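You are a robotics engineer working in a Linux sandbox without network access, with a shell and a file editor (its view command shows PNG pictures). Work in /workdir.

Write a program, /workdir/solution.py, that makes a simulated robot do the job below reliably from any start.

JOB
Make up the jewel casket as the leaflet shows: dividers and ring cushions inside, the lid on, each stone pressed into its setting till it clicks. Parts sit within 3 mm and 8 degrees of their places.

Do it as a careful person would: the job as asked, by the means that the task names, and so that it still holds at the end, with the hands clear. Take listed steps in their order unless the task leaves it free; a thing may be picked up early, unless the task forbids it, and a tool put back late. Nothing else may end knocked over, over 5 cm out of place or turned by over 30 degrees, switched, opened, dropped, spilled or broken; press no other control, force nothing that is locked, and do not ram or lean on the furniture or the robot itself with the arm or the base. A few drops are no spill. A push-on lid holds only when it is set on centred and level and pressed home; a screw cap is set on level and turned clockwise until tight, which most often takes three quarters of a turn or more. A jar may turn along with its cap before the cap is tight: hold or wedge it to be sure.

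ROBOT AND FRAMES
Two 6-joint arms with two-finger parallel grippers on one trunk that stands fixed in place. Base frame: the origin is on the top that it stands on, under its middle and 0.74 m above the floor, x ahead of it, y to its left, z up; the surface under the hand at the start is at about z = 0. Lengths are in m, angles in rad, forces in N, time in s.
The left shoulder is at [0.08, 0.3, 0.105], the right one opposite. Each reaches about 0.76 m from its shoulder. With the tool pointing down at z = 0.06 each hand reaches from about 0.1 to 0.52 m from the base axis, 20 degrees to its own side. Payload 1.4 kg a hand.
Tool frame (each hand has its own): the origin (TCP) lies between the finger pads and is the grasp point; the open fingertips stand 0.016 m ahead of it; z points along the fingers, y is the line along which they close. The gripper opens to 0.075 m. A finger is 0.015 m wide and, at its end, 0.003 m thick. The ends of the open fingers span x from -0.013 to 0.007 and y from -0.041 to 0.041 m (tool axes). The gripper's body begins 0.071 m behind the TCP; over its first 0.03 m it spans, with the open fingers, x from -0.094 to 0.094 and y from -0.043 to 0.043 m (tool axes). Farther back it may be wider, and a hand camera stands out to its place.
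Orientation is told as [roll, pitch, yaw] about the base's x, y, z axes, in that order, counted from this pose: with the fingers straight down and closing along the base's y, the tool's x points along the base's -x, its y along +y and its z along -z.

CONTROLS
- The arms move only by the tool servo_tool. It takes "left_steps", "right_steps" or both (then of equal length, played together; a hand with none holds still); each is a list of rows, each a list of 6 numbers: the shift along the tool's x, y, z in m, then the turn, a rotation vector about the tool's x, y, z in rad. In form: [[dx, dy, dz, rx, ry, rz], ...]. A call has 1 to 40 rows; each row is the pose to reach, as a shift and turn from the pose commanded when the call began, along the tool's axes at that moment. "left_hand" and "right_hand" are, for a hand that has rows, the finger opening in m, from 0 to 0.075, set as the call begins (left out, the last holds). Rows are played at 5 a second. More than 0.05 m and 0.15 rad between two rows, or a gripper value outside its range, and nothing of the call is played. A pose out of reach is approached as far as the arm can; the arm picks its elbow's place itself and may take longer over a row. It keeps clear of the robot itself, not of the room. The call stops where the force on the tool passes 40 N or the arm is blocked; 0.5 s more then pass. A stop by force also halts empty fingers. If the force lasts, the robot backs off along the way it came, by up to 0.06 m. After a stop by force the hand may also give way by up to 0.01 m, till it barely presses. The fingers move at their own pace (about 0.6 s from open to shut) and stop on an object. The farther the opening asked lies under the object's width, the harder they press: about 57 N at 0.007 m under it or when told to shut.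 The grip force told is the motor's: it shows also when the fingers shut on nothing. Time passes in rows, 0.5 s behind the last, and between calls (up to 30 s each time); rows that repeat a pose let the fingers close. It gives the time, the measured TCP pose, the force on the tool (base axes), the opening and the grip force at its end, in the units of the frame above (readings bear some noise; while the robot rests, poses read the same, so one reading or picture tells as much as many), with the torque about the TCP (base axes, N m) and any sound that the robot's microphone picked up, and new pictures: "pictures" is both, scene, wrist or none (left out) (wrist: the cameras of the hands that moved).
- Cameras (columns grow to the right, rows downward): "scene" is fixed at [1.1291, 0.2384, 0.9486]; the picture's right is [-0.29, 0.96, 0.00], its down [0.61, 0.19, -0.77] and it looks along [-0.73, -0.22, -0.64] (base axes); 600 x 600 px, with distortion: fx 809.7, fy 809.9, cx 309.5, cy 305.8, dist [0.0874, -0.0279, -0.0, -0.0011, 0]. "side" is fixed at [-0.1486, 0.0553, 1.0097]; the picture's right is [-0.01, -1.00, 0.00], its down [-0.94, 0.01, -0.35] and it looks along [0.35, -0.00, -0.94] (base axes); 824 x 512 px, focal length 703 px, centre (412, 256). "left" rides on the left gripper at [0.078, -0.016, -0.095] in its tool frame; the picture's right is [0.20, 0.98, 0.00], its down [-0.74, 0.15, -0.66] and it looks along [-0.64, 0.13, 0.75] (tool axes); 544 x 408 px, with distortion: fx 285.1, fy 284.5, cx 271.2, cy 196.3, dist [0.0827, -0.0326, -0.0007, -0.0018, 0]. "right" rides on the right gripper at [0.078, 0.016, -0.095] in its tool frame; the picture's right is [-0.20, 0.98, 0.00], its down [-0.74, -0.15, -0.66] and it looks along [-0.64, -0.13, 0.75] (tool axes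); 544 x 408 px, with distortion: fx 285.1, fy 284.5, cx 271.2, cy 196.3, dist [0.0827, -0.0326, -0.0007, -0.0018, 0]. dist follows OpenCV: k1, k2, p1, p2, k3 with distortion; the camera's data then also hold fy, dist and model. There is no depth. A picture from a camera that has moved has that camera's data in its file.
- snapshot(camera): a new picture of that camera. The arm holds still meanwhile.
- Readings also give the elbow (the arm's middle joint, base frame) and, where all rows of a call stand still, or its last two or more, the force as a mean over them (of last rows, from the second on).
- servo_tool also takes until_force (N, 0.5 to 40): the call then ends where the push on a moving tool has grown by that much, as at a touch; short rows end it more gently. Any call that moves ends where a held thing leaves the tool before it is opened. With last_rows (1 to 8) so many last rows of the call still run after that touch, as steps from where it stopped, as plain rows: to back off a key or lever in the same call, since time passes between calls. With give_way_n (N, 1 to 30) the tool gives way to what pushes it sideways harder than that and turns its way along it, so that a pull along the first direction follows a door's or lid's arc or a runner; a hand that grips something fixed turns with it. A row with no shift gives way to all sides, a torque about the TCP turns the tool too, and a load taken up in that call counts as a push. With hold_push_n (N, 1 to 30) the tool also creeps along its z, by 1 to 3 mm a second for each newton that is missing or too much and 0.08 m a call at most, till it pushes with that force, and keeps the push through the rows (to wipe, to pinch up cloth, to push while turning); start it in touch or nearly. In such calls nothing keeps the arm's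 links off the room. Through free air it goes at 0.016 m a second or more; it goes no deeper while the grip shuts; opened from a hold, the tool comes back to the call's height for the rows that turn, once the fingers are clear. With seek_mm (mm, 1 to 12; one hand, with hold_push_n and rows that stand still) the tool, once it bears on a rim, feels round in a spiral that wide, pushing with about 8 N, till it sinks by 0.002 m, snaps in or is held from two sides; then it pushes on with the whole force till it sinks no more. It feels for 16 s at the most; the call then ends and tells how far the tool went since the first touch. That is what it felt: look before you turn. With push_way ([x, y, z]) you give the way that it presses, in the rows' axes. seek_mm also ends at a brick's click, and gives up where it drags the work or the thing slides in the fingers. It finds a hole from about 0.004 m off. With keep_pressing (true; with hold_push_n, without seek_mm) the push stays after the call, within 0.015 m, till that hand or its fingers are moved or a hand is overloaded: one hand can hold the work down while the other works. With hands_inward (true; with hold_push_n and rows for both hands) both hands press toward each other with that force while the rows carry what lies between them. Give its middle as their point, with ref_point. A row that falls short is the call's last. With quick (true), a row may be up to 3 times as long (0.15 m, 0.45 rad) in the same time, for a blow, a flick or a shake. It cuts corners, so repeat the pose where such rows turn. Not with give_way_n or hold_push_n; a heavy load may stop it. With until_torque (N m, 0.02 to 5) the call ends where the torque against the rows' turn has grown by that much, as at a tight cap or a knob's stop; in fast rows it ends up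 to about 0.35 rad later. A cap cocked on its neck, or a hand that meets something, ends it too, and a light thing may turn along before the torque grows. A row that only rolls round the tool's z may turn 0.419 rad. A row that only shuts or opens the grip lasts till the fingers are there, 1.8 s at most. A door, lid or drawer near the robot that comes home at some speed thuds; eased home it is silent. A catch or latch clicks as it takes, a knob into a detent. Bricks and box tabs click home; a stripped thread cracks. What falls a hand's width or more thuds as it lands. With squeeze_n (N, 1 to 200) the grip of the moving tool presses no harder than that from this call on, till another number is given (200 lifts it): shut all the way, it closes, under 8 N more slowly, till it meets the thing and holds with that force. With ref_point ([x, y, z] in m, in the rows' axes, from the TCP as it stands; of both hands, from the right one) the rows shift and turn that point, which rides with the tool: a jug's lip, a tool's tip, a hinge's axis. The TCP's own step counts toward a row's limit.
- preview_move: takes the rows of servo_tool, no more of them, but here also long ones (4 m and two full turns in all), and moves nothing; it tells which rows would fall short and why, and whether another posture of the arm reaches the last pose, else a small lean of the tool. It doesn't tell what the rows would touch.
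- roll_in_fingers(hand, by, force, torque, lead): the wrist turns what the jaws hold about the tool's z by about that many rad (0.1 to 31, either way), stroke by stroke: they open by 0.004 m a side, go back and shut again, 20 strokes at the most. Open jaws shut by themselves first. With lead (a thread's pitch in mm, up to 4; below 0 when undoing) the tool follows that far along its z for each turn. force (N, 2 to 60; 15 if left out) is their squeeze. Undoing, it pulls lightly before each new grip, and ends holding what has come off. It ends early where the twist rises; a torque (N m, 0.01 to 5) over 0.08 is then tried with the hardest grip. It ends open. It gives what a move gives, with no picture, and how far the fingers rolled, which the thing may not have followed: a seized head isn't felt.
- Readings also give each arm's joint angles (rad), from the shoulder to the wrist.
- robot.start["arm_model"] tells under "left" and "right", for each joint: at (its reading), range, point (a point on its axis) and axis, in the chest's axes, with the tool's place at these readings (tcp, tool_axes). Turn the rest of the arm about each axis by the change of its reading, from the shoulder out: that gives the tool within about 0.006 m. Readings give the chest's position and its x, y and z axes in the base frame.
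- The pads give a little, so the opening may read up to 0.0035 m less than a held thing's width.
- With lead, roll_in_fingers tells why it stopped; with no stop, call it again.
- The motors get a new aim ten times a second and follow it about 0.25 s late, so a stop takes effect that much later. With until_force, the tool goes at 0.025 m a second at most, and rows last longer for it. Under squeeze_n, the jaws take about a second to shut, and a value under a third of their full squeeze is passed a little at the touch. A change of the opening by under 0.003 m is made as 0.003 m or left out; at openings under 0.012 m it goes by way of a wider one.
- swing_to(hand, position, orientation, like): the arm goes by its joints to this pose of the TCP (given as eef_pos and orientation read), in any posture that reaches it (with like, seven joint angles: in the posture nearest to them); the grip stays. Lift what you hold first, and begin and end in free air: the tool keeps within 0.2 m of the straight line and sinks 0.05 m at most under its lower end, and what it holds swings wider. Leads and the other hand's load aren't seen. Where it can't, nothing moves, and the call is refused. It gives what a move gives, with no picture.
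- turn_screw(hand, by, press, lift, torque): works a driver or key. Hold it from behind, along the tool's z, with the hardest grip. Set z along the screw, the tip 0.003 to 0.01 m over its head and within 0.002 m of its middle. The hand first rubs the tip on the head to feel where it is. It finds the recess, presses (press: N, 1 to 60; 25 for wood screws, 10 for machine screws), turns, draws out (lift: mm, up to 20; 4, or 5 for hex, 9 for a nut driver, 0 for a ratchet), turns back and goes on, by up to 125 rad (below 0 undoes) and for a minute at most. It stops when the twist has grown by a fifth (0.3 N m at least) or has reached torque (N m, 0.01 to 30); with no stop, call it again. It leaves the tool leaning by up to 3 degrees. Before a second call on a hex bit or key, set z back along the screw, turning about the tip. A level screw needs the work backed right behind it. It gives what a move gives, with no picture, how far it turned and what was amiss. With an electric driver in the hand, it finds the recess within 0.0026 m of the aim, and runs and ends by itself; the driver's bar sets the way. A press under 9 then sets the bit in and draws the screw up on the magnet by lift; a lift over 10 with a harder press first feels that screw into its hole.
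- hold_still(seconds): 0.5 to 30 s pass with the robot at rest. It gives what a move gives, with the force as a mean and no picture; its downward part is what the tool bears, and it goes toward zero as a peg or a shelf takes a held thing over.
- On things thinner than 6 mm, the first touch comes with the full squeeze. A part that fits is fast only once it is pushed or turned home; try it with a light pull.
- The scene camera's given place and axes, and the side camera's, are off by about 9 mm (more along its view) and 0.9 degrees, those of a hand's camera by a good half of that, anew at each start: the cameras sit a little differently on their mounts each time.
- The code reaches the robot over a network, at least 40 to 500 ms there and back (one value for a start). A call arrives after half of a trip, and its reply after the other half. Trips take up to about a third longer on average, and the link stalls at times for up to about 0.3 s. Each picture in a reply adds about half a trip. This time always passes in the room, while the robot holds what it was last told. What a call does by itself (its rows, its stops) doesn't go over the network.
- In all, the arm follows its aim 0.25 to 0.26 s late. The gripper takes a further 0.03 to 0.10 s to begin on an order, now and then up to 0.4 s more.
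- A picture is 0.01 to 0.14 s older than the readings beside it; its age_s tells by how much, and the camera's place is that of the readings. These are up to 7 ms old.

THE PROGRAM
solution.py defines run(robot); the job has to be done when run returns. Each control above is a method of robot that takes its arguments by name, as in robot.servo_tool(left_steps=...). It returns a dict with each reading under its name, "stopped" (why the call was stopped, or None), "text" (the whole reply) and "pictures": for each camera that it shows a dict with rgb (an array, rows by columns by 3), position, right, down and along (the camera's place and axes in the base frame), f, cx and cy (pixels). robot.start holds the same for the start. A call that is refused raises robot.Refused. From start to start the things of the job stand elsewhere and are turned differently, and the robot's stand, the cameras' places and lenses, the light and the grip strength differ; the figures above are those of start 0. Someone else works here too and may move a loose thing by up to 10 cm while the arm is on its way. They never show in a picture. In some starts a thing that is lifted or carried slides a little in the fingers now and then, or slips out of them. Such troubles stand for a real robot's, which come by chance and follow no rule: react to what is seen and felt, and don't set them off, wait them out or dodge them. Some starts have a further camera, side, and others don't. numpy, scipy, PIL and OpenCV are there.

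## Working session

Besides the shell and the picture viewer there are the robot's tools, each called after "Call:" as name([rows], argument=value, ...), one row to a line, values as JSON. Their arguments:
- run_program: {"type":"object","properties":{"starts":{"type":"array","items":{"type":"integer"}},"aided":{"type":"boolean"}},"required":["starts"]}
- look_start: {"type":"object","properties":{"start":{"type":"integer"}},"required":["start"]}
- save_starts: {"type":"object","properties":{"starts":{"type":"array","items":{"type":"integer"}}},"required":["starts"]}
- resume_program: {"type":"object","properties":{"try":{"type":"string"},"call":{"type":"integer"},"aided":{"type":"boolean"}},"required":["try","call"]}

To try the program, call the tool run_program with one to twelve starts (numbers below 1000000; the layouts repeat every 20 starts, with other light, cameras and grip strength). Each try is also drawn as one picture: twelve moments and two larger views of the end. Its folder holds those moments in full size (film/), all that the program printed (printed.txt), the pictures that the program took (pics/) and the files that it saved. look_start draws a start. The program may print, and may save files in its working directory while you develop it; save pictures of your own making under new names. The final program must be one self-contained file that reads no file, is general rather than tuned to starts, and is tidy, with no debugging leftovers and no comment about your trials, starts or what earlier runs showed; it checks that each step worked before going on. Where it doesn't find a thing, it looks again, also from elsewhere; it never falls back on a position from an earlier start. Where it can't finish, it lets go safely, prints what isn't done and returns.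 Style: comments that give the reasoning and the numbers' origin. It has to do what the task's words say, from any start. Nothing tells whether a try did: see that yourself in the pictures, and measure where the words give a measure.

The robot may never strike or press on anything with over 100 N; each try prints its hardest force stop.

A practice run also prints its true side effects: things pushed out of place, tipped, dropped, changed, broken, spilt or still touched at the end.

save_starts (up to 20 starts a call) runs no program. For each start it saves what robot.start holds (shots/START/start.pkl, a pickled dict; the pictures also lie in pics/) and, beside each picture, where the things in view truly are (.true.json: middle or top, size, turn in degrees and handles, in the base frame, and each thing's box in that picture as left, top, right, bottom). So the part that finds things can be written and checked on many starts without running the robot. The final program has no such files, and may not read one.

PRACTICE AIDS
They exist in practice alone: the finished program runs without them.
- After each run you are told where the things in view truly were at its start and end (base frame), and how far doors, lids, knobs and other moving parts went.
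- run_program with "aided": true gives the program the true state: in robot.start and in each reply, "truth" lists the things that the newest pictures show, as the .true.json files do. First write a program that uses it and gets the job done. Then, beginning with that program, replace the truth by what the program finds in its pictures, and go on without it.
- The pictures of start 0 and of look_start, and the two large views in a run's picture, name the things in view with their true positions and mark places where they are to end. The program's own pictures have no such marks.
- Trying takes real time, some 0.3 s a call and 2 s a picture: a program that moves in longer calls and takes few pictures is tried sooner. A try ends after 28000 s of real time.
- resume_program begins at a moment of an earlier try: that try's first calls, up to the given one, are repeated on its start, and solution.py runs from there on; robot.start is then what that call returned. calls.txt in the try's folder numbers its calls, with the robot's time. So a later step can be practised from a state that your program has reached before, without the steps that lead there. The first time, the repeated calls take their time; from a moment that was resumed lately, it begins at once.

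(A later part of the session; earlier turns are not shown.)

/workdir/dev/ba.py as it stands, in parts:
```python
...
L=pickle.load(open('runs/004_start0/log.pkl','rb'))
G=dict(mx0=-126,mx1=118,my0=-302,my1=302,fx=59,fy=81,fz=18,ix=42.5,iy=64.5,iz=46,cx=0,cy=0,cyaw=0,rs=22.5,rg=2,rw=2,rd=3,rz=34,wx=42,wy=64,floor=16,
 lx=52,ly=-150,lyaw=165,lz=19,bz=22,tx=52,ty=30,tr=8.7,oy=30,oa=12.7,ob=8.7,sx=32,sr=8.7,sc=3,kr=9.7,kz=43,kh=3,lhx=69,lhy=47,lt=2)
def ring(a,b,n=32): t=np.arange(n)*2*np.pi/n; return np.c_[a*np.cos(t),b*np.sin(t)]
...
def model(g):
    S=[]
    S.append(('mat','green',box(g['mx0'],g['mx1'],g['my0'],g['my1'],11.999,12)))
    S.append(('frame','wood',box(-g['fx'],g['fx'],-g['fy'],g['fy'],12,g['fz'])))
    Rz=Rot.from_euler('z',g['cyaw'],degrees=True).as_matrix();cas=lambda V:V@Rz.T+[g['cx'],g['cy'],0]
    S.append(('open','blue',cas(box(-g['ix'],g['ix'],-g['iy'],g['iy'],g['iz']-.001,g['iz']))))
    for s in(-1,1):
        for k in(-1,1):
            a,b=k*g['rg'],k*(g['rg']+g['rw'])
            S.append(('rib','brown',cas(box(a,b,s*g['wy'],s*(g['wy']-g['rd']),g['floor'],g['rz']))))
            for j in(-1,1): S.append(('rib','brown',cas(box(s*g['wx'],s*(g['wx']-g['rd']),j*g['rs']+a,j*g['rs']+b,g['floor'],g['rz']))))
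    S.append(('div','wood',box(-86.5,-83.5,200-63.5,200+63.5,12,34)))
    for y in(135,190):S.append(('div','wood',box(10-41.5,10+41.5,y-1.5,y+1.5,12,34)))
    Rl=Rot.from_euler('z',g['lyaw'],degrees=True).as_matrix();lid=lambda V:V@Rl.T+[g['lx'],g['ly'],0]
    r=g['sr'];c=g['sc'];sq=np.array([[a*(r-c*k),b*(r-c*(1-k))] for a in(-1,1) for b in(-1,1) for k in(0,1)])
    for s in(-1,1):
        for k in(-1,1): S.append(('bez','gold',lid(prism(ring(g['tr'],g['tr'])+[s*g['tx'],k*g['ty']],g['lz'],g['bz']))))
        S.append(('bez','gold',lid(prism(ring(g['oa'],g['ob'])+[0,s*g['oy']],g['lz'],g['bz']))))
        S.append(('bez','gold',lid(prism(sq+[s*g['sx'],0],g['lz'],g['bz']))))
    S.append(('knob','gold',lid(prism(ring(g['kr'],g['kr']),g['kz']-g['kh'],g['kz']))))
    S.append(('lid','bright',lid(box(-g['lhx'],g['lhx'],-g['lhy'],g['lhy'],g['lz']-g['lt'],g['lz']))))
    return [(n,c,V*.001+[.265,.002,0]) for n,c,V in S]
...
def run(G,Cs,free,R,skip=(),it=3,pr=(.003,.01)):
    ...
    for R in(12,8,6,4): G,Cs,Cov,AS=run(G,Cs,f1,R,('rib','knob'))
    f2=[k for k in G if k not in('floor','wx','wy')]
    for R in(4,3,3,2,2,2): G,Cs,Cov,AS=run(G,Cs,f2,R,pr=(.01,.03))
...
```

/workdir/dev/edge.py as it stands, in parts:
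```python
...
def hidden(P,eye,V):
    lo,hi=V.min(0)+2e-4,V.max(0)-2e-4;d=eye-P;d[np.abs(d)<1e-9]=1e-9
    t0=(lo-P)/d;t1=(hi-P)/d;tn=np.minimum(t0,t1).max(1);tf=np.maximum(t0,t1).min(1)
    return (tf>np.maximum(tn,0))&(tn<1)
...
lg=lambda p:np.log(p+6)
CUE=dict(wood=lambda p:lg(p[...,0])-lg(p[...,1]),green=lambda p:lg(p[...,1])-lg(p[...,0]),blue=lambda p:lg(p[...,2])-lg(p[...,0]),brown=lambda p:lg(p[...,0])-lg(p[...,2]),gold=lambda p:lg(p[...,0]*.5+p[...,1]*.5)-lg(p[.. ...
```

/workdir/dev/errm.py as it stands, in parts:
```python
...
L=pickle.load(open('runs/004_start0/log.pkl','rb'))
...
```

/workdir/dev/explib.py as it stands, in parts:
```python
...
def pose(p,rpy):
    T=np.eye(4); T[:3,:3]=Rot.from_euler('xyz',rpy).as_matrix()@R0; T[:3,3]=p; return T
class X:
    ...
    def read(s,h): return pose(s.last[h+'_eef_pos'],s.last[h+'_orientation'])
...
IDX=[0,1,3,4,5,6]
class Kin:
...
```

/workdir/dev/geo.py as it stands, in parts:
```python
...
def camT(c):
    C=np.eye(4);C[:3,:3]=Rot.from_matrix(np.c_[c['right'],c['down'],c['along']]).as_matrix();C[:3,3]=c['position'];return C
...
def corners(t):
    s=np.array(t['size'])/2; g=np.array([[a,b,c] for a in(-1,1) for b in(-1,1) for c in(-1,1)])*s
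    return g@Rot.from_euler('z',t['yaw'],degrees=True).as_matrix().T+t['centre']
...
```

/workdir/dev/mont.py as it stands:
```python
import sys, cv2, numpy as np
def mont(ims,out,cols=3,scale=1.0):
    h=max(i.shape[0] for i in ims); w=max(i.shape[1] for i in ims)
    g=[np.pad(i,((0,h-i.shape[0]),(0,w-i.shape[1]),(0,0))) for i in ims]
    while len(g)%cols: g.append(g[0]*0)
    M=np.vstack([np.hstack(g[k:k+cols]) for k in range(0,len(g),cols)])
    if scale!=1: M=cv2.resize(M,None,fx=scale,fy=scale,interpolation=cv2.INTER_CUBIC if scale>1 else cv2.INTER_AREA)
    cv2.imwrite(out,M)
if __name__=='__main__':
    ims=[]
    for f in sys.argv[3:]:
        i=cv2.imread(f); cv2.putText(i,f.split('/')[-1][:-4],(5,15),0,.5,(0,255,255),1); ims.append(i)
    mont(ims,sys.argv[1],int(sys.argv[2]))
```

View /workdir/tmp/m.png

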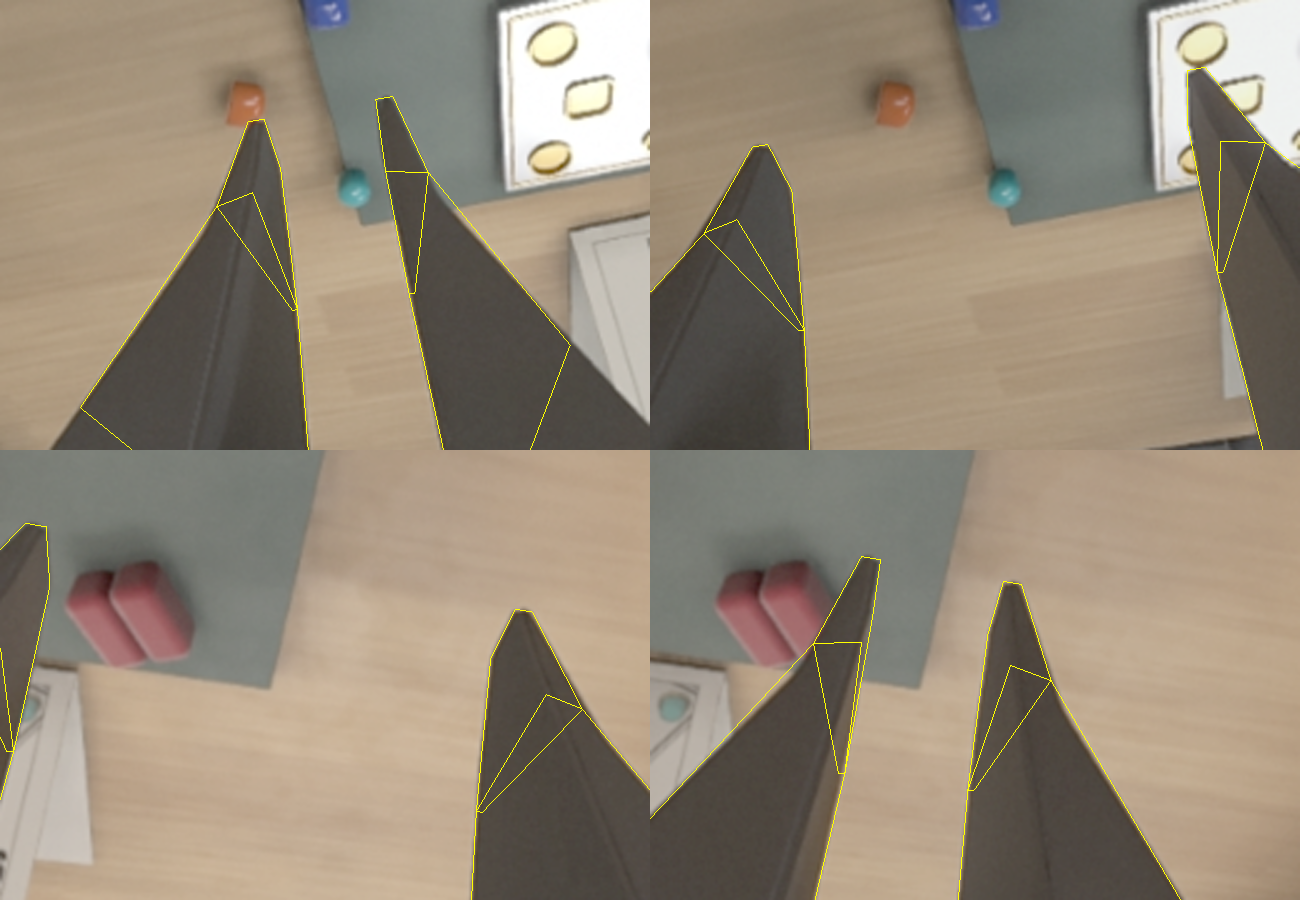

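```bash
cd /workdir
sed -i "s/S.append(('open','blue'/S.append(('open','dark'/; s/ix=42.5,iy=64.5,iz=46/ix=43.5,iy=65.5,iz=45/; s/mx0=-126,mx1=118,my0=-302,my1=302,fx=59,fy=81,fz=18/mx0=-125,mx1=125,my0=-310,my1=310,fx=58.3,fy=80.4,fz=21/; s/rs=22.5,rg=2,rw=2,rd=3,rz=34/rs=22,rg=2,rw=2.4,rd=3,rz=37.5/; s/lz=19,bz=22,tx=52,ty=30/lz=20.5,bz=23.7,tx=50,ty=29/; s/sx=32/sx=36/; s/kz=43/kz=42/; s/if k not in('floor','wx','wy')/if k not in('floor',)/" dev/ba.py; sed -i "s/bright=lambda p:lg(p\[...,0\])/bright=lambda p:lg(p[...,0]),dark=lambda p:-p[...,0]\/100/" dev/edge.py; python3 dev/ba.py | tail -2; python3 dev/errm.py | grep -A3 -E "^(flex |\+dir|offs)" | cut -c1-150
cat > tmp/c.py <<'E'
import sys;sys.path.insert(0,'/workdir/dev')
import ba
from ba import *
from explib import Kin,IDX,pose
G,Cs,Cov,meta=pickle.load(open('tmp/ba0.pkl','rb'))
K=Kin(L[0][2]['arm_model']['right'])
S=[o for n,k,o in L if n.endswith(('step','base')) and 'right' in o.get('pictures',{})]
ba.PIC=[('right',o['pictures']['right'],None,Cs[-1]@np.linalg.inv(meta[-1][2])@camT(o['pictures']['right'])) for o in S]
C=[p[3] for p in ba.PIC]
for R in(5,3,2): _,C,_,_=run(G,C,[],R,pr=(.01,.03))
M=np.linalg.inv(pose(S[0]['right_eef_pos'],S[0]['right_orientation']))@meta[-1][2]
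for i,(o,c,p) in enumerate(zip(S,C,ba.PIC)):
    if i%2: continue
    T=c@np.linalg.inv(M);Tr=p[3]@np.linalg.inv(M);T0=C[0]@np.linalg.inv(M)
    print(((T-T0)[:3,3]*1000).round(1),'err',((T-Tr)[:3,3]*1000).round(2),np.degrees(Rot.from_matrix(T[:3,:3]@Tr[:3,:3].T).as_rotvec()).round(2))
E
python3 tmp/c.py
```

```text
2 {'bez': (3409, 0.21), 'div': (1279, 0.17), 'frame': (2221, 0.15), 'knob': (488, 0.25), 'lid': (1193, 0.16), 'mat': (3458, 0.1), 'open': (3574, 0.2), 'rib': (2836, 0.22)}
{'mx0': -124.78, 'mx1': 123.55, 'my0': -308.96, 'my1': 308.35, 'fx': 58.24, 'fy': 80.27, 'fz': 21.3, 'ix': 43.52, 'iy': 65.63, 'iz': 45.19, 'cx': 0.16, 'cy': 0.05, 'cyaw': 0.02, 'rs': 22.02, 'rg': 1.98, 'rw': 2.54, 'rd': 2.8, 'rz': 37.73, 'wx': 41.73, 'wy': 63.78, 'floor': 16.0, 'lx': 51.95, 'ly': -150.05, 'lyaw': 165.32, 'lz': 20.47, 'bz': 23.79, 'tx': 49.91, 'ty': 28.95, 'tr': 8.6, 'oy': 29.93, 'oa': 12.56, 'ob': 8.6, 'sx': 35.93, 'sr': 8.63, 'sc': 2.37, 'kr': 9.52, 'kz': 41.8, 'kh': 3.43, 'lhx': 68.05, 'lhy': 46.65, 'lt': 1.37}
offs cost 604 tcp mm [2.02 2.13 1.3 ] deg [0.35 0.21 0.26] mount [-4.2  3.3  4.2] [-0.61  0.33  0.2 ]
[[ 1.88 -1.93  2.89 -3.97  1.38  3.77]]
flex cost 453 tcp mm [1.86 0.95 0.68] deg [0.24 0.3  0.24] mount [-4.1  3.3  5.6] [-0.49  0.44  0.29]
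[[ 1.91 -4.02  4.14 -4.08  1.23  3.77]
 [ 0.    0.24 -0.2   0.72  0.81  5.72]]
flex+play cost 437 tcp mm [1.56 0.98 0.54] deg [0.22 0.27 0.25] mount [-3.8  3.7  5.2] [-0.46  0.41  0.26]
--
+dir cost 403 tcp mm [1.39 0.82 0.7 ] deg [0.19 0.24 0.28] mount [-3.6  4.5  4.4] [-0.46  0.39  0.23]
[[ 2.01 -1.82  2.62 -4.43  1.34  3.87]
 [-0.    0.19 -0.37  0.4  -3.44  0.05]
 [-0.   -1.82  2.62  0.1   0.43  0.2 ]
--
offs cost 673 tcp mm [1.89 2.39 1.93] deg [0.18 0.2  0.38] mount [ 0.2  1.7 -9.5] [ 0.28 -0.06  0.01]
[[ 1.28 -1.58  3.4  -4.19 -0.85  1.57]]
flex cost 555 tcp mm [1.47 1.23 1.18] deg [0.25 0.26 0.27] mount [-0.1 -1.5 -6.3] [ 0.21 -0.05  0.03]
[[ 1.29 -3.22  3.66 -3.29 -0.87  1.56]
 [ 0.    0.22 -0.22  0.51  3.9  10.58]]
flex+play cost 529 tcp mm [1.71 1.06 1.29] deg [0.3  0.37 0.26] mount [-0.2 -1.2 -7. ] [ 0.2  -0.05  0.03]
--
+dir cost 505 tcp mm [1.54 1.12 1.24] deg [0.26 0.3  0.31] mount [-0.1 -1.  -7. ] [ 0.12 -0.05  0.03]
[[ 1.3  -1.6   2.04 -3.47 -0.9   1.58]
 [-0.    0.23 -0.29  0.24 -2.3   0.1 ]
 [ 0.   -1.6   2.04  0.17  0.48  0.97]
5 {'bez': (5807, 0.27), 'div': (1309, 0.15), 'frame': (1609, 0.21), 'knob': (1051, 0.31), 'lid': (1319, 0.22), 'mat': (1208, 0.1), 'open': (3779, 0.17), 'rib': (6870, 0.31)}
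3 {'bez': (5742, 0.26), 'div': (1210, 0.16), 'frame': (1599, 0.21), 'knob': (1050, 0.3), 'lid': (1311, 0.19), 'mat': (1211, 0.11), 'open': (3762, 0.16), 'rib': (6970, 0.3)}
2 {'bez': (5521, 0.23), 'div': (1201, 0.15), 'frame': (1597, 0.21), 'knob': (1050, 0.29), 'lid': (1312, 0.18), 'mat': (1211, 0.1), 'open': (3755, 0.16), 'rib': (6858, 0.29)}
[0. 0. 0.] err [-0.   -0.01 -0.  ] [ 0.01 -0.01  0.01]
[0.3 0.5 0. ] err [0.23 0.11 0.31] [-0.07  0.04 -0.03]
[-0.8 -0.6 -1.6] err [0.35 0.09 0.11] [-0.11  0.06 -0.06]
[-0.5 -0.1 -0.9] err [ 0.58 -0.1   0.33] [-0.05 -0.01 -0.08]
[ 0.4  0.6 -0.4] err [ 0.38 -0.04  0.13] [-0.05  0.03 -0.05]
[2.6 3.2 0. ] err [0.25 0.61 0.13] [-0.04 -0.01 -0.04]
[ 3.1  3.5 -0.2] err [-0.22  0.35 -0.29] [-0.06  0.   -0.01]
[3.8 4.3 0.3] err [ 0.79 -0.25 -0.04] [-0.05  0.   -0.12]
[4.3 5.1 0.1] err [ 1.35 -0.24  0.06] [-0.06  0.03 -0.21]
[ 4.1  4.9 -0.3] err [0.78 0.2  0.09] [-0.07 -0.01 -0.15]
[ 4.3  4.3 -0.4] err [0.25 0.51 0.13] [-0.08  0.01 -0.03]
[ 4.4  3.  -1.1] err [0.09 0.37 0.07] [-0.08  0.01 -0.05]
[ 5.6  1.2 -1.4] err [0.08 0.43 0.18] [-0.11  0.   -0.06]
[ 5.5  0.6 -4. ] err [0.06 0.27 0.2 ] [-0.12  0.02 -0.06]
[ 6.3  0.8 -5.4] err [ 0.32 -0.15  0.16] [-0.1   0.01 -0.08]
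[ 6.2  0.1 -5.2] err [ 0.54 -0.13  0.09] [-0.09  0.   -0.1 ]
[ 6.1 -0.1 -3.9] err [ 0.53 -0.02 -0.08] [-0.08 -0.01 -0.08]
[ 6.7  0.3 -0.7] err [0.52 0.32 0.17] [-0.08 -0.01 -0.07]
[6.5 0.1 0.9] err [ 0.83  0.01 -0.01] [-0.06 -0.01 -0.08]
```

```bash
cd /workdir; mkdir -p src; cat > src/10_shapes.py <<'E'
"""Makes up the jewel casket in the leaflet's order, guided by the two hand cameras.

The arms' readings are some degrees and millimetres off, while the parts fit to about half a
millimetre. So every picture is matched against the outlines of the bench, which calibrates
the arm that took it, and every part is steered by where it is seen to be.

All places are in the bench frame: its origin lies on the table under the middle of the
casket's wooden frame, x runs across the mat toward the leaflet, y along the mat toward the
dividers, z up. Poses are 4 x 4 matrices; a twist is a shift followed by a rotation vector.
"""
import itertools

import cv2
import numpy as np
from scipy.spatial.transform import Rotation

MM = 0.001
DEG = np.pi / 180
UP = np.array([0.0, 0.0, 1.0])


# ---------------------------------------------------------------- poses

def pose(position=(0, 0, 0), turn=(0, 0, 0)):
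    """The pose with this position and rotation vector."""
    matrix = np.eye(4)
    matrix[:3, :3] = cv2.Rodrigues(np.asarray(turn, float))[0]
    matrix[:3, 3] = position
    return matrix


def from_twist(twist):
    return pose(twist[:3], twist[3:])


def to_twist(matrix):
    return np.r_[matrix[:3, 3], Rotation.from_matrix(matrix[:3, :3]).as_rotvec()]


def inverse(matrix):
    result = np.eye(4)
    result[:3, :3] = matrix[:3, :3].T
    result[:3, 3] = -matrix[:3, 3] @ matrix[:3, :3]
    return result


def apply(matrix, points):
    return np.asarray(points, float) @ matrix[:3, :3].T + matrix[:3, 3]


def flat(x, y, z=0.0, yaw=0.0):
    """A level pose."""
    return pose((x, y, z), (0, 0, yaw))


def yaw_of(matrix):
    return np.arctan2(matrix[1, 0] - matrix[0, 1], matrix[0, 0] + matrix[1, 1])


def tilt_of(matrix):
    return np.arccos(np.clip(matrix[2, 2], -1, 1))


def unit(vector):
    return vector / (np.linalg.norm(vector, axis=-1, keepdims=True) + 1e-12)


def spread(shift, turn):
    """The covariance of a twist from its standard deviations (numbers or triples)."""
    return np.diag(np.r_[np.broadcast_to(shift, 3), np.broadcast_to(turn, 3)] ** 2)


def carry_twist(matrix):
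    """The 6 x 6 map of a small twist about a pose's own axes to one about its parent's."""
    turn, (x, y, z) = matrix[:3, :3], matrix[:3, 3]
    lever = np.array([[0, -z, y], [z, 0, -x], [-y, x, 0]])
    return np.block([[turn, lever @ turn], [np.zeros((3, 3)), turn]])


# ---------------------------------------------------------------- shapes
# Things are described as convex solids, given by their corners. The sizes (written in mm)
# are those of the kit and of the gripper, measured by triangulation from the hand cameras.

def block(x0, x1, y0, y1, z0, z1):
    return np.array(list(itertools.product((x0, x1), (y0, y1), (z0, z1))), float) * MM


def oval(a, b, count=32):
    angle = np.arange(count) * 2 * np.pi / count
    return np.c_[a * np.cos(angle), b * np.sin(angle)]


def cut_square(half, cut):
    return np.array([[sx * (half - cut * k), sy * (half - cut * (1 - k))]
                     for sx in (-1, 1) for sy in (-1, 1) for k in (0, 1)])


def stack(*layers):
    """A solid through several outlines, each given with its height."""
    return np.vstack([np.c_[xy, np.full(len(xy), z)] for xy, z in layers]) * MM


class Solid:
    """A convex solid, the colour cue that marks its outline, and how far off it can be seen."""

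    def __init__(self, corners, cue, sight=0.35, fine=False):
        self.corners, self.cue, self.sight = corners, cue, sight
        self.fine = fine  # so thin that a wide search would take its neighbour for it

    def moved(self, matrix):
        return Solid(apply(matrix, self.corners), self.cue, self.sight, self.fine)


MAT_TOP = 12 * MM
MAT_HALF = np.array([124.5, 309.0]) * MM
RIM_TOP = 46 * MM
MAT = Solid(block(-124.8, 123.6, -308.9, 308.4, 11.99, 12), 'mat', sight=0.45)
FRAME = Solid(block(-58.2, 58.2, -80.3, 80.3, 12, 21.3), 'wood')
CASKET_BODY = block(-47, 47, -69, 69, 12, 46)
OPENING = Solid(block(-43.5, 43.5, -65.6, 65.6, 45.19, 45.2), 'lining')
RIBS = [Solid(corners, 'rib', sight=0.22, fine=True)
        for wall in (-1, 1) for side in (-1, 1) for corners in (
            block(side * 2, side * 4.5, wall * 63.8, wall * 61, 16, 37.7),
            block(wall * 41.7, wall * 38.9, -22 + side * 2, -22 + side * 4.5, 16, 37.7),
            block(wall * 41.7, wall * 38.9, 22 + side * 2, 22 + side * 4.5, 16, 37.7))]

# The finger as three cross-sections along the tool's z. Each has the corners front inside,
# front outside, rear inside and rear outside, as (x, distance from the pad's face).
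FINGER_SECTIONS = [
    (13.4, [(6.9, -0.1), (6.9, 2.9), (-4.5, -0.1), (-4.5, 0.9)]),
    (-6.6, [(7.0, 0.4), (5.3, 6.8), (-21.9, 0.15), (-21.9, 1.15)]),
    (-42.0, [(7.0, 2.8), (7.3, 18.7), (-55.7, 3.1), (-55.7, 4.1)]),
    (-66.0, [(8.0, 4.0), (8.0, 24.0), (-92.0, 4.0), (-92.0, 22.0)]),
]


def finger_solids(gap):
    """Both fingers in the tool frame, each as three solids from the tip back."""
    rings = [np.array([(x, y, z) for x, y in ring]) * MM + (0, gap / 2, 0)
             for z, ring in FINGER_SECTIONS]
    return [Solid(np.vstack(pair) * (1, side, 1), 'finger')
            for pair in zip(rings, rings[1:]) for side in (-1, 1)]
E
cat > src/20_vision.py <<'E'


# ---------------------------------------------------------------- pictures

def log_ratio(rgb, first, second):
    """Colour ratios do not change with shade. The 6 keeps the grain of dark pixels small."""
    return np.log((rgb[..., first] + 6) / (rgb[..., second] + 6))


def redness(rgb):
    return log_ratio(rgb, 0, 1)


def blueness(rgb):
    return log_ratio(rgb, 2, 1)


def is_mat(rgb):
    return (redness(rgb) < 0.02) & (redness(rgb) > -0.3) & (np.abs(blueness(rgb) + 0.06) < 0.2)


# For each cue: a measure that drops from inside an outline to outside, the least drop that
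# counts as an edge, and a test of the colours found inside and outside.
CUES = {
    'mat': (lambda c: -redness(c), 0.1, lambda i, o: is_mat(i) & (redness(o) > 0.1)),
    'wood': (redness, 0.1, lambda i, o: is_mat(o) & (redness(i) > 0.1)),
    'lining': (lambda c: -c[..., 0] / 100, 0.15, lambda i, o: blueness(i) > 0.1),
    'rib': (lambda c: log_ratio(c, 0, 2), 0.12, lambda i, o: blueness(o) > 0.05),
    'finger': (lambda c: -np.log(c.mean(-1) + 6), 0.2, lambda i, o: i.mean(-1) < 90),
    'gold': (lambda c: -blueness(c) + redness(c) / 2, 0.1, lambda i, o: blueness(i) < -0.1),
    'plate': (lambda c: np.log(c[..., 0] + 6), 0.12, lambda i, o: is_mat(o)),
}


class View:
    """A picture from a hand's camera, with its lens and its pose in the bench frame."""

    def __init__(self, picture, gain):
        self.rgb = picture['rgb'].astype(np.float32) * gain.astype(np.float32)
        self.focal = np.array([picture['f'], picture.get('fy', picture['f'])])
        self.centre = np.array([picture['cx'], picture['cy']])
        self.dist = np.asarray(picture.get('dist', np.zeros(5)), float)
        self.camera = np.eye(4)
        self.blocked = np.zeros(self.rgb.shape[:2], np.uint8)

    @property
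    def eye(self):
        return self.camera[:3, 3]

    def project(self, points):
        """Pixels of points, by OpenCV's lens model. Points far outside the view stay outside."""
        local = (np.asarray(points, float) - self.eye) @ self.camera[:3, :3]
        xy = local[..., :2] / np.maximum(local[..., 2:], 1e-3)
        x, y = xy[..., 0], xy[..., 1]
        k1, k2, p1, p2 = self.dist[:4]
        r2 = np.minimum(x * x + y * y, 2.0)
        radial = 1 + k1 * r2 + k2 * r2 * r2
        near = r2 < 2.0
        bent = np.stack([x * radial + near * (2 * p1 * x * y + p2 * (r2 + 2 * x * x)),
                         y * radial + near * (2 * p2 * x * y + p1 * (r2 + 2 * y * y))], -1)
        return np.clip(bent * self.focal + self.centre, -5000, 5000)

    def on_plane(self, pixels, height):
        """The points at this height that the pixels show."""
        bent = ((np.asarray(pixels, float) - self.centre) / self.focal).reshape(-1, 1, 2)
        xy = cv2.undistortPoints(bent, np.eye(3), self.dist)[:, 0]
        rays = np.c_[xy, np.ones(len(xy))] @ self.camera[:3, :3].T
        reach = (height - self.eye[2]) / np.minimum(rays[:, 2], -1e-3)
        return self.eye + rays * reach[:, None]

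    def shows(self, pixels, border=4):
        """Which pixels lie in the picture and clear of the hand and of what it holds."""
        rows, columns = self.blocked.shape
        u, v = np.round(pixels[..., 0]).astype(int), np.round(pixels[..., 1]).astype(int)
        inside = (u >= border) & (u < columns - border) & (v >= border) & (v < rows - border)
        return inside & (self.blocked[np.clip(v, 0, rows - 1), np.clip(u, 0, columns - 1)] == 0)

    def block_out(self, corners, margin=4):
        hull = cv2.convexHull(np.round(self.project(corners)).astype(np.int32))
        cv2.fillConvexPoly(self.blocked, hull, 1)
        cv2.polylines(self.blocked, [hull], True, 1, 2 * margin)

    def sample(self, pixels):
        return cv2.remap(self.rgb, pixels.astype(np.float32), None, cv2.INTER_LINEAR,
                         borderMode=cv2.BORDER_REPLICATE)

    def plan(self, height, centre, half, step):
        """The picture laid on a level plane: colours, where they are valid, and their places."""
        xs, ys = (centre[k] + np.arange(-half[k], half[k], step) for k in (0, 1))
        points = np.stack([*np.meshgrid(xs, ys, indexing='ij'),
                           np.full((len(xs), len(ys)), height)], -1)
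        pixels = self.project(points)
        return self.sample(pixels), self.shows(pixels), points


def outline(corners, eye, spacing):
    """Points along the outline of a convex solid, a given angle apart as seen from the eye,
    and the outline's direction at each."""
    rays = corners - eye
    axis = unit(rays.mean(0))
    if (unit(rays) @ axis).min() < 0.2:  # a wide flat solid right under the eye
        axis = -UP
    across = unit(np.cross(axis, (0.36, 0.48, 0.8)))
    depth = np.maximum(rays @ axis, 1e-3)
    image = np.c_[rays @ across, rays @ np.cross(axis, across)] / depth[:, None]
    order = cv2.convexHull((image * 1000).astype(np.float32), returnPoints=False)[:, 0]
    start = corners[order]
    edge = np.roll(start, -1, 0) - start
    angle = np.linalg.norm(edge, axis=1) / np.linalg.norm(start + edge / 2 - eye, axis=1)
    travelled = np.r_[0, np.cumsum(angle)]
    marks = np.arange(spacing / 2, travelled[-1], spacing)
    k = np.searchsorted(travelled, marks) - 1
    return start[k] + edge[k] * ((marks - travelled[k]) / angle[k])[:, None], unit(edge[k])


def behind_block(points, eye, corners):
    """Which points an axis-aligned block hides from the eye."""
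    ray = eye - points + 1e-12
    low = (corners.min(0) + 0.2 * MM - points) / ray
    high = (corners.max(0) - 0.2 * MM - points) / ray
    enter, leave = np.minimum(low, high).max(1), np.maximum(low, high).min(1)
    return (leave > np.maximum(enter, 0)) & (enter < 1)


def find_edges(view, cue, pixels, normals, reach):
    """How far along each normal the cue's edge lies, in pixels, and where one was found."""
    measure, least, plausible = CUES[cue]
    steps = np.arange(-reach - 3, reach + 3.01, 0.5)
    line = pixels[:, None] + normals[:, None] * steps[:, None]
    along = normals[:, None, ::-1] * (1, -1)
    colours = sum(view.sample(line + along * k) for k in (-1, 0, 1)) / 3
    kernel = np.array([[1, 2, 2, 1, 0, -1, -2, -2, -1]]) / 6
    drop = cv2.filter2D(measure(colours).astype(np.float32), -1, kernel)[:, 6:-6]
    steps = steps[6:-6]
    best = (drop * (1 - 0.4 * (steps / (reach + 1)) ** 2)).argmax(1)
    index = np.arange(len(pixels))
    window = colours[index[:, None], best[:, None] + np.arange(13)]
    inner, outer = window[:, 1:4].mean(1), window[:, -4:-1].mean(1)
    # Blur mixes colours linearly, so the exact place is where their difference changes fastest.
    # Most of the common brightness is left out of it, since shadows lie along many edges.
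    common = unit(unit(inner) + unit(outer))
    contrast = inner - outer - 0.7 * common * ((inner - outer) * common).sum(1, keepdims=True)
    slope = np.maximum(-np.diff((window * contrast[:, None]).sum(2)), 0) ** 2
    slope *= np.hanning(14)[1:-1]
    offset = steps[best] + slope @ (np.arange(12) - 5.5) / 2 / (slope.sum(1) + 1e-9)
    found = (drop[index, best] > least) & (best > 0) & (best < len(steps) - 1)
    return offset, found & plausible(inner, outer)


def match_outline(view, solids, place, reach, hidden=None):
    """Matches the outlines of solids at a place. Gives the model's points, the pixels and normals
    of the edges found for them, and how many points were looked for."""
    eye = apply(inverse(place), view.eye)
    found, sought = [], 0
    for solid in solids:
        if solid.fine and reach > 4:
            continue
        size = np.ptp(solid.corners, axis=0).max()
        points, ways = outline(solid.corners, eye, (2.5 if size < 0.05 else 5) / view.focal[0])
        pixels = view.project(apply(place, points))
        keep = view.shows(pixels) & (np.linalg.norm(points - eye, axis=1) < solid.sight)
        if hidden is not None and keep.any():
            keep &= ~hidden(points, eye, solid)
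        if not keep.any():
            continue
        points, ways, pixels = points[keep], ways[keep], pixels[keep]
        normals = unit(view.project(apply(place, points + ways * 1e-4)) - pixels)[:, ::-1] * (1, -1)
        inward = view.project(apply(place, points + (solid.corners.mean(0) - points) * 1e-3))
        normals *= -np.sign(((inward - pixels) * normals).sum(1, keepdims=True))
        offset, good = find_edges(view, solid.cue, pixels, normals, reach)
        good &= view.shows(pixels + normals * offset[:, None])
        found.append((points[good], (pixels + normals * offset[:, None])[good], normals[good]))
        sought += len(points)
    if not found:
        return np.zeros((0, 3)), np.zeros((0, 2)), np.zeros((0, 2)), 0
    return (*(np.concatenate(column) for column in zip(*found)), sought)


class Fit:
    """The pose that lays the outlines of some solids on the edges in one or more views.

    The guess counts as a measurement with the given covariance. The search narrows from round
    to round (reaches, in pixels). With slack, each view may be off by about that distance.
    Results: place; information, what the edges alone tell of it; count, the number of points
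    within a pixel of their edge; share, their part of all points looked for.
    """

    EDGE_NOISE = 0.8  # pixels; thrice the scatter, since neighbouring points err alike

    def __init__(self, views, solids, guess, covariance, reaches, hidden=None, slack=0.0):
        size = 6 + 3 * len(views)
        prior = np.eye(size) / max(slack, 1e-6) ** 2
        prior[:6, :6] = np.linalg.inv(covariance)
        self.place, shifts = guess, np.zeros((len(views), 3))
        for reach in reaches:
            matches = [match_outline(view, solids, pose(shift) @ self.place, reach, hidden)
                       for view, shift in zip(views, shifts)]
            for _ in range(3):
                normal, gradient, errors = np.zeros((size, size)), np.zeros(size), []
                for k, (view, match) in enumerate(zip(views, matches)):
                    error, slope = self._linearise(view, pose(shifts[k]) @ self.place, *match[:3])
                    rows = np.zeros((len(error), size))
                    rows[:, :6] = slope
                    rows[:, 6 + 3 * k:9 + 3 * k] = slope[:, :3] @ self.place[:3, :3].T
                    weight = 1 / (1 + (error / (reach / 3)) ** 2) ** 2 / self.EDGE_NOISE ** 2
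                    normal += rows.T @ (rows * weight[:, None])
                    gradient += rows.T @ (weight * error)
                    errors.append(error)
                state = np.r_[to_twist(inverse(guess) @ self.place), shifts.ravel()]
                step = -np.linalg.solve(normal + prior, gradient + prior @ state)
                self.place = self.place @ from_twist(step[:6])
                shifts = shifts + step[6:].reshape(-1, 3)
        errors = np.abs(np.concatenate(errors))
        self.shifts = shifts
        self.information = normal[:6, :6]
        self.covariance = np.linalg.inv(normal + prior)[:6, :6]
        self.sought = sum(match[3] for match in matches)
        self.count = int((errors < 1).sum())
        self.share = self.count / max(self.sought, 1)
        self.quality = np.exp(-(errors / 0.7) ** 2).sum() / max(self.sought, 1)

    @staticmethod
    def _linearise(view, place, points, pixels, normals):
        """Each point's distance from its edge, and how that changes with a twist of the place."""
        world = apply(place, points)
        at = view.project(world)
        pull = np.stack([((view.project(world + 1e-5 * axis) - at) * normals).sum(1) / 1e-5
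                         for axis in place[:3, :3].T], 1)
        return ((at - pixels) * normals).sum(1), np.c_[pull, np.cross(points, pull)]


def hidden_on_bench(points, eye, solid):
    """The casket hides what lies behind it; its ribs show only through its opening."""
    if solid.cue == 'rib':
        share = (RIM_TOP - points[:, 2:]) / (eye[2] - points[:, 2:])
        return (np.abs(points + (eye - points) * share)[:, :2] > (41 * MM, 63 * MM)).any(1)
    if solid.corners[:, 2].max() > RIM_TOP - 1.5 * MM:
        return np.zeros(len(points), bool)
    return behind_block(points, eye, CASKET_BODY)


def hidden_on_fingers(points, eye, solid):
    """Only the fingers' long edges and tips are outlines, not the joints between the solids."""
    joints = np.array([z for z, _ in FINGER_SECTIONS[1:]]) * MM
    return (np.abs(points[:, 2:] - joints) < 1.5 * MM).any(1) | (points[:, 2] < -40 * MM)


def best_pattern_match(field, valid, pattern_at, yaws):
    """Slides turned patterns over a plan. Gives the best sum, its cell and its yaw."""
    field = np.where(valid, field, 0).astype(np.float32)
    best = (-np.inf, None, None)
    for yaw in yaws:
        score = cv2.filter2D(field, -1, pattern_at(yaw), borderType=cv2.BORDER_CONSTANT)
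        cell = np.unravel_index(score.argmax(), score.shape)
        best = max(best, (float(score[cell]), cell, yaw), key=lambda entry: entry[0])
    return best


def turned_grid(half, step, yaw):
    """The cells of a square pattern, in the axes of a thing turned by yaw."""
    ticks = np.arange(-round(half / step), round(half / step) + 1) * step
    x, y = np.meshgrid(ticks, ticks, indexing='ij')
    return x * np.cos(yaw) + y * np.sin(yaw), y * np.cos(yaw) - x * np.sin(yaw)


def is_lining(rgb):
    return (blueness(rgb) > 0.22) & (redness(rgb) < 0.05) & (redness(rgb) > -0.45)


def spot_casket(view, centre):
    """Where the blue inside of the casket lies in a view: its pose and the share of it seen."""
    step = 3 * MM
    colours, valid, points = view.plan(RIM_TOP, centre, (0.25, 0.45), step)

    def pattern(yaw):
        x, y = turned_grid(0.095, step, yaw)
        distance = np.maximum(np.abs(x) - 43 * MM, np.abs(y) - 65 * MM)
        return np.where(distance < 0, 1, np.where(distance < 15 * MM, -1, 0)).astype(np.float32)

    score, cell, yaw = best_pattern_match(is_lining(colours) - 0.3, valid, pattern,
                                          np.arange(-32, 33, 4) * DEG)
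    x, y = turned_grid(0.095, step, yaw)
    inside = ((np.abs(x) < 43 * MM) & (np.abs(y) < 65 * MM)).astype(np.float32)
    blue = cv2.filter2D((is_lining(colours) & valid).astype(np.float32), -1, inside / inside.sum())
    return flat(*points[cell][:2], 0, yaw), blue[cell]
E
cat > src/30_model.py <<'E'


# ---------------------------------------------------------------- the arm's model

JOINTS = [0, 1, 3, 4, 5, 6]  # the readings list seven; the third does not exist on this arm
TOOL_DOWN = np.diag([-1.0, 1.0, -1.0])  # the tool's axes at roll, pitch and yaw 0


def tool_pose(position, yaw=0.0, pitch=0.0, roll=0.0):
    matrix = pose(position)
    matrix[:3, :3] = Rotation.from_euler('xyz', (roll, pitch, yaw)).as_matrix() @ TOOL_DOWN
    return matrix


class Chain:
    """An arm's nominal kinematics in the base frame, from robot.start['arm_model']."""

    def __init__(self, model, chest):
        self.axes = unit(np.array(model['axis'], float)[JOINTS])
        self.points = np.array(model['point'], float)[JOINTS] + chest
        self.zero = np.array(model['at'], float)[JOINTS]
        self.limits = np.array(model['range'], float)[JOINTS]
        self.tool = pose(np.array(model['tcp']) + chest)
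        self.tool[:3, :3] = Rotation.from_matrix(np.array(model['tool_axes']).T).as_matrix()

    def forward(self, angles):
        """The tool's pose, and each joint's axis and a point on it."""
        moved, axes, points = np.eye(4), np.zeros((6, 3)), np.zeros((6, 3))
        for k in range(6):
            axes[k] = moved[:3, :3] @ self.axes[k]
            points[k] = moved[:3, :3] @ self.points[k] + moved[:3, 3]
            turn = pose(turn=self.axes[k] * (angles[k] - self.zero[k]))
            turn[:3, 3] = self.points[k] - turn[:3, :3] @ self.points[k]
            moved = moved @ turn
        return moved @ self.tool, axes, points

    def solve(self, target, seed=None):
        """Joint angles for a tool pose, elbow up and whatever the limits; None if too far."""
        angles = self._seed(target) if seed is None else np.array(seed, float)
        for _ in range(30):
            tool, axes, points = self.forward(angles)
            error = np.r_[target[:3, 3] - tool[:3, 3],
                          cv2.Rodrigues(target[:3, :3] @ tool[:3, :3].T)[0].ravel()]
            if np.abs(error).max() < 2e-5:
                return angles
            slope = np.r_[np.cross(axes, tool[:3, 3] - points).T, axes.T]
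            step = np.linalg.solve(slope.T @ slope + 1e-5 * np.eye(6), slope.T @ error)
            angles += step * min(1, 0.4 / np.abs(step).max())
        return None

    def _seed(self, target):
        """A half-bent arm that points at the wrist's place, with the hand rolled to suit."""
        wrist = apply(target, (-0.044, 0, -0.2)) - self.points[0]
        bearing = np.arctan2(wrist[1], wrist[0])
        roll = yaw_of(target[:3, :3] @ TOOL_DOWN) - bearing
        roll = (roll + np.pi) % (2 * np.pi) - np.pi
        upright = np.sign(self.forward(self.zero)[1][5, 2])
        return np.array([bearing * self.axes[0, 2], 0.3, 1.6, 1.2, np.pi / 2, roll * upright])

    def margin(self, angles):
        return np.minimum(angles - self.limits[:, 0], self.limits[:, 1] - angles).min()
E
cat > dev/common.py <<'E'
import sys,glob,pickle,os
sys.path.insert(0,'/workdir/dev')
for _f in sorted(glob.glob('/workdir/src/[0-9]*.py')): exec(compile(open(_f).read(),_f,'exec'),globals())
from mont import mont
np.set_printoptions(suppress=True,linewidth=200,precision=3)
def mount0(h):
    s=1 if h=='right' else -1
    z=np.array([-.6435,-s*.1335,.7537]);x=np.array([-s*.2028,.9792,0]);M=pose([.0778,s*.0162,-.095]);M[:3,:3]=Rotation.from_matrix(np.c_[x,np.cross(z,x),z]).as_matrix();return M
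def readpose(o,h): r=o[h+'_orientation']; return tool_pose(o[h+'_eef_pos'],r[2],r[1],r[0])
def overlay(view,items,s=1.5,crop=None,gamma=.8,text=''):
    x0,y0,x1,y1=crop or (0,0,544,300)
    im=cv2.resize((255*(np.clip(view.rgb[y0:y1,x0:x1,::-1],0,255)/255.)**gamma).astype('uint8'),None,fx=s,fy=s,interpolation=cv2.INTER_CUBIC)
    for solids,place in items:
        for so in solids:
            p,_=outline(apply(place,so.corners),view.eye,3/285/s*1.5)
            for u in view.project(p):
                u=(u-[x0,y0]+.5)*s-.5
                if 0<=u[0]<im.shape[1]-1 and 0<=u[1]<im.shape[0]-1: im[int(round(u[1])),int(round(u[0]))]=(0,255,255)
    cv2.putText(im,str(text),(3,13),0,.45,(0,255,255),1)
    return im
E
cat > dev/poses.py <<'E'
from common import *
out={}
for f in sorted(glob.glob('runs/00[45]_start*/log.pkl')):
    L=pickle.load(open(f,'rb'));st=L[0][2]
    cen=np.array([t for t in st['truth'] if 'long' in t['name']][0]['centre'])+[.085,-.2,-.023]
    B=inverse(pose(cen))
    DIV=[Solid(block(-86.5,-83.5,136.5,263.5,12,34),'wood')]+[Solid(block(-31.5,51.5,y-1.5,y+1.5,12,34),'wood') for y in(135,190)]
    for h in('left','right'):
        ch=Chain(st['arm_model'][h],np.array([0,0,.105]));M=mount0(h);g=np.ones(3)
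        v=View(st['pictures'][h],g);v.camera=M
        F=Fit([v],finger_solids(.075),np.eye(4),spread(.006,.006),(30,20,12,6,3,2),hidden_on_fingers);Mt=inverse(F.place)@M
        D=[];O=[o for n,k,o in L if n.endswith('rand') and h in o['pictures']]
        def mk(o,dq):
            q=ch.solve(readpose(o,h),np.array(o[h+'_joint angles'])[JOINTS]);T=B@ch.forward(q+dq)[0];v=View(o['pictures'][h],g);v.camera=T@Mt
            for s in finger_solids(.075): v.block_out(apply(T,s.corners))
            v.blocked[320:]=1
            return q,v
        dq=np.zeros(6);P=np.diag([2,2,3,3,2,2])**2*DEG**2
        sp=[spot_casket(mk(o,dq)[1],(0,0)) for o in O];order=np.argsort([-s[1] for s in sp]);res={}
        for n,i in enumerate(list(order)+list(order[:5])):
            q,v=mk(O[i],dq);T,ax,pt=ch.forward(q+dq);pt=apply(B,pt);J=-np.r_[np.cross(pt,ax).T,ax.T]
            S=J@(P+np.eye(6)*(.3*DEG)**2)@J.T+spread(.001,.002)
            if n==0:
                G=Fit([v],[OPENING,FRAME],sp[i][0],spread(.01,.08),(14,10,7,5),hidden_on_bench).place;F=Fit([v],[OPENING,FRAME,MAT]+RIBS+DIV,G,spread(.01,.05),(10,6,4,3,2,2),hidden_on_bench)
            else: F=Fit([v],[OPENING,FRAME,MAT]+RIBS+DIV,np.eye(4),S*2,(14,10,6,4,3,2,2),hidden_on_bench)
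            if F.count<100: continue
            C=inverse(F.place)@v.camera;res[i]=(q,C,F.covariance,F.count,F.share)
            if n<len(O):
                Rm=F.covariance+J@J.T*(.3*DEG)**2;K=P@J.T@np.linalg.inv(J@P@J.T+Rm);dq=dq+K@to_twist(F.place);P=P-K@J@P
        print(f[9:-8],h,len(res),'/',len(O),'share',np.percentile([r[4] for r in res.values()],[0,50]).round(2),'dq',(dq/DEG).round(1),'mount',(to_twist(inverse(M)@Mt)[:3]*1e3).round(1))
        out[f[9:-8],h]=(st['arm_model'][h],B,Mt,[res[i] for i in sorted(res)])
pickle.dump(out,open('tmp/poses.pkl','wb'))
E
cd /workdir; time PYTHONPATH=dev python3 dev/poses.py
```

```text
Traceback (most recent call last):
  File "/workdir/dev/poses.py", line 1, in <module>
    from common import *
  File "/workdir/dev/common.py", line 3, in <module>
    for _f in sorted(glob.glob('/workdir/src/[0-9]*.py')): exec(compile(open(_f).read(),_f,'exec'),globals())
                                                           ~~~~^^^^^^^^^^^^^^^^^^^^^^^^^^^^^^^^^^^^^^^^^^^^^^
  File "/workdir/src/10_shapes.py", line 13, in <module>
    import cv2
ModuleNotFoundError: No module named 'cv2'

real	0m0.062s
user	0m0.032s
sys	0m0.024s
```

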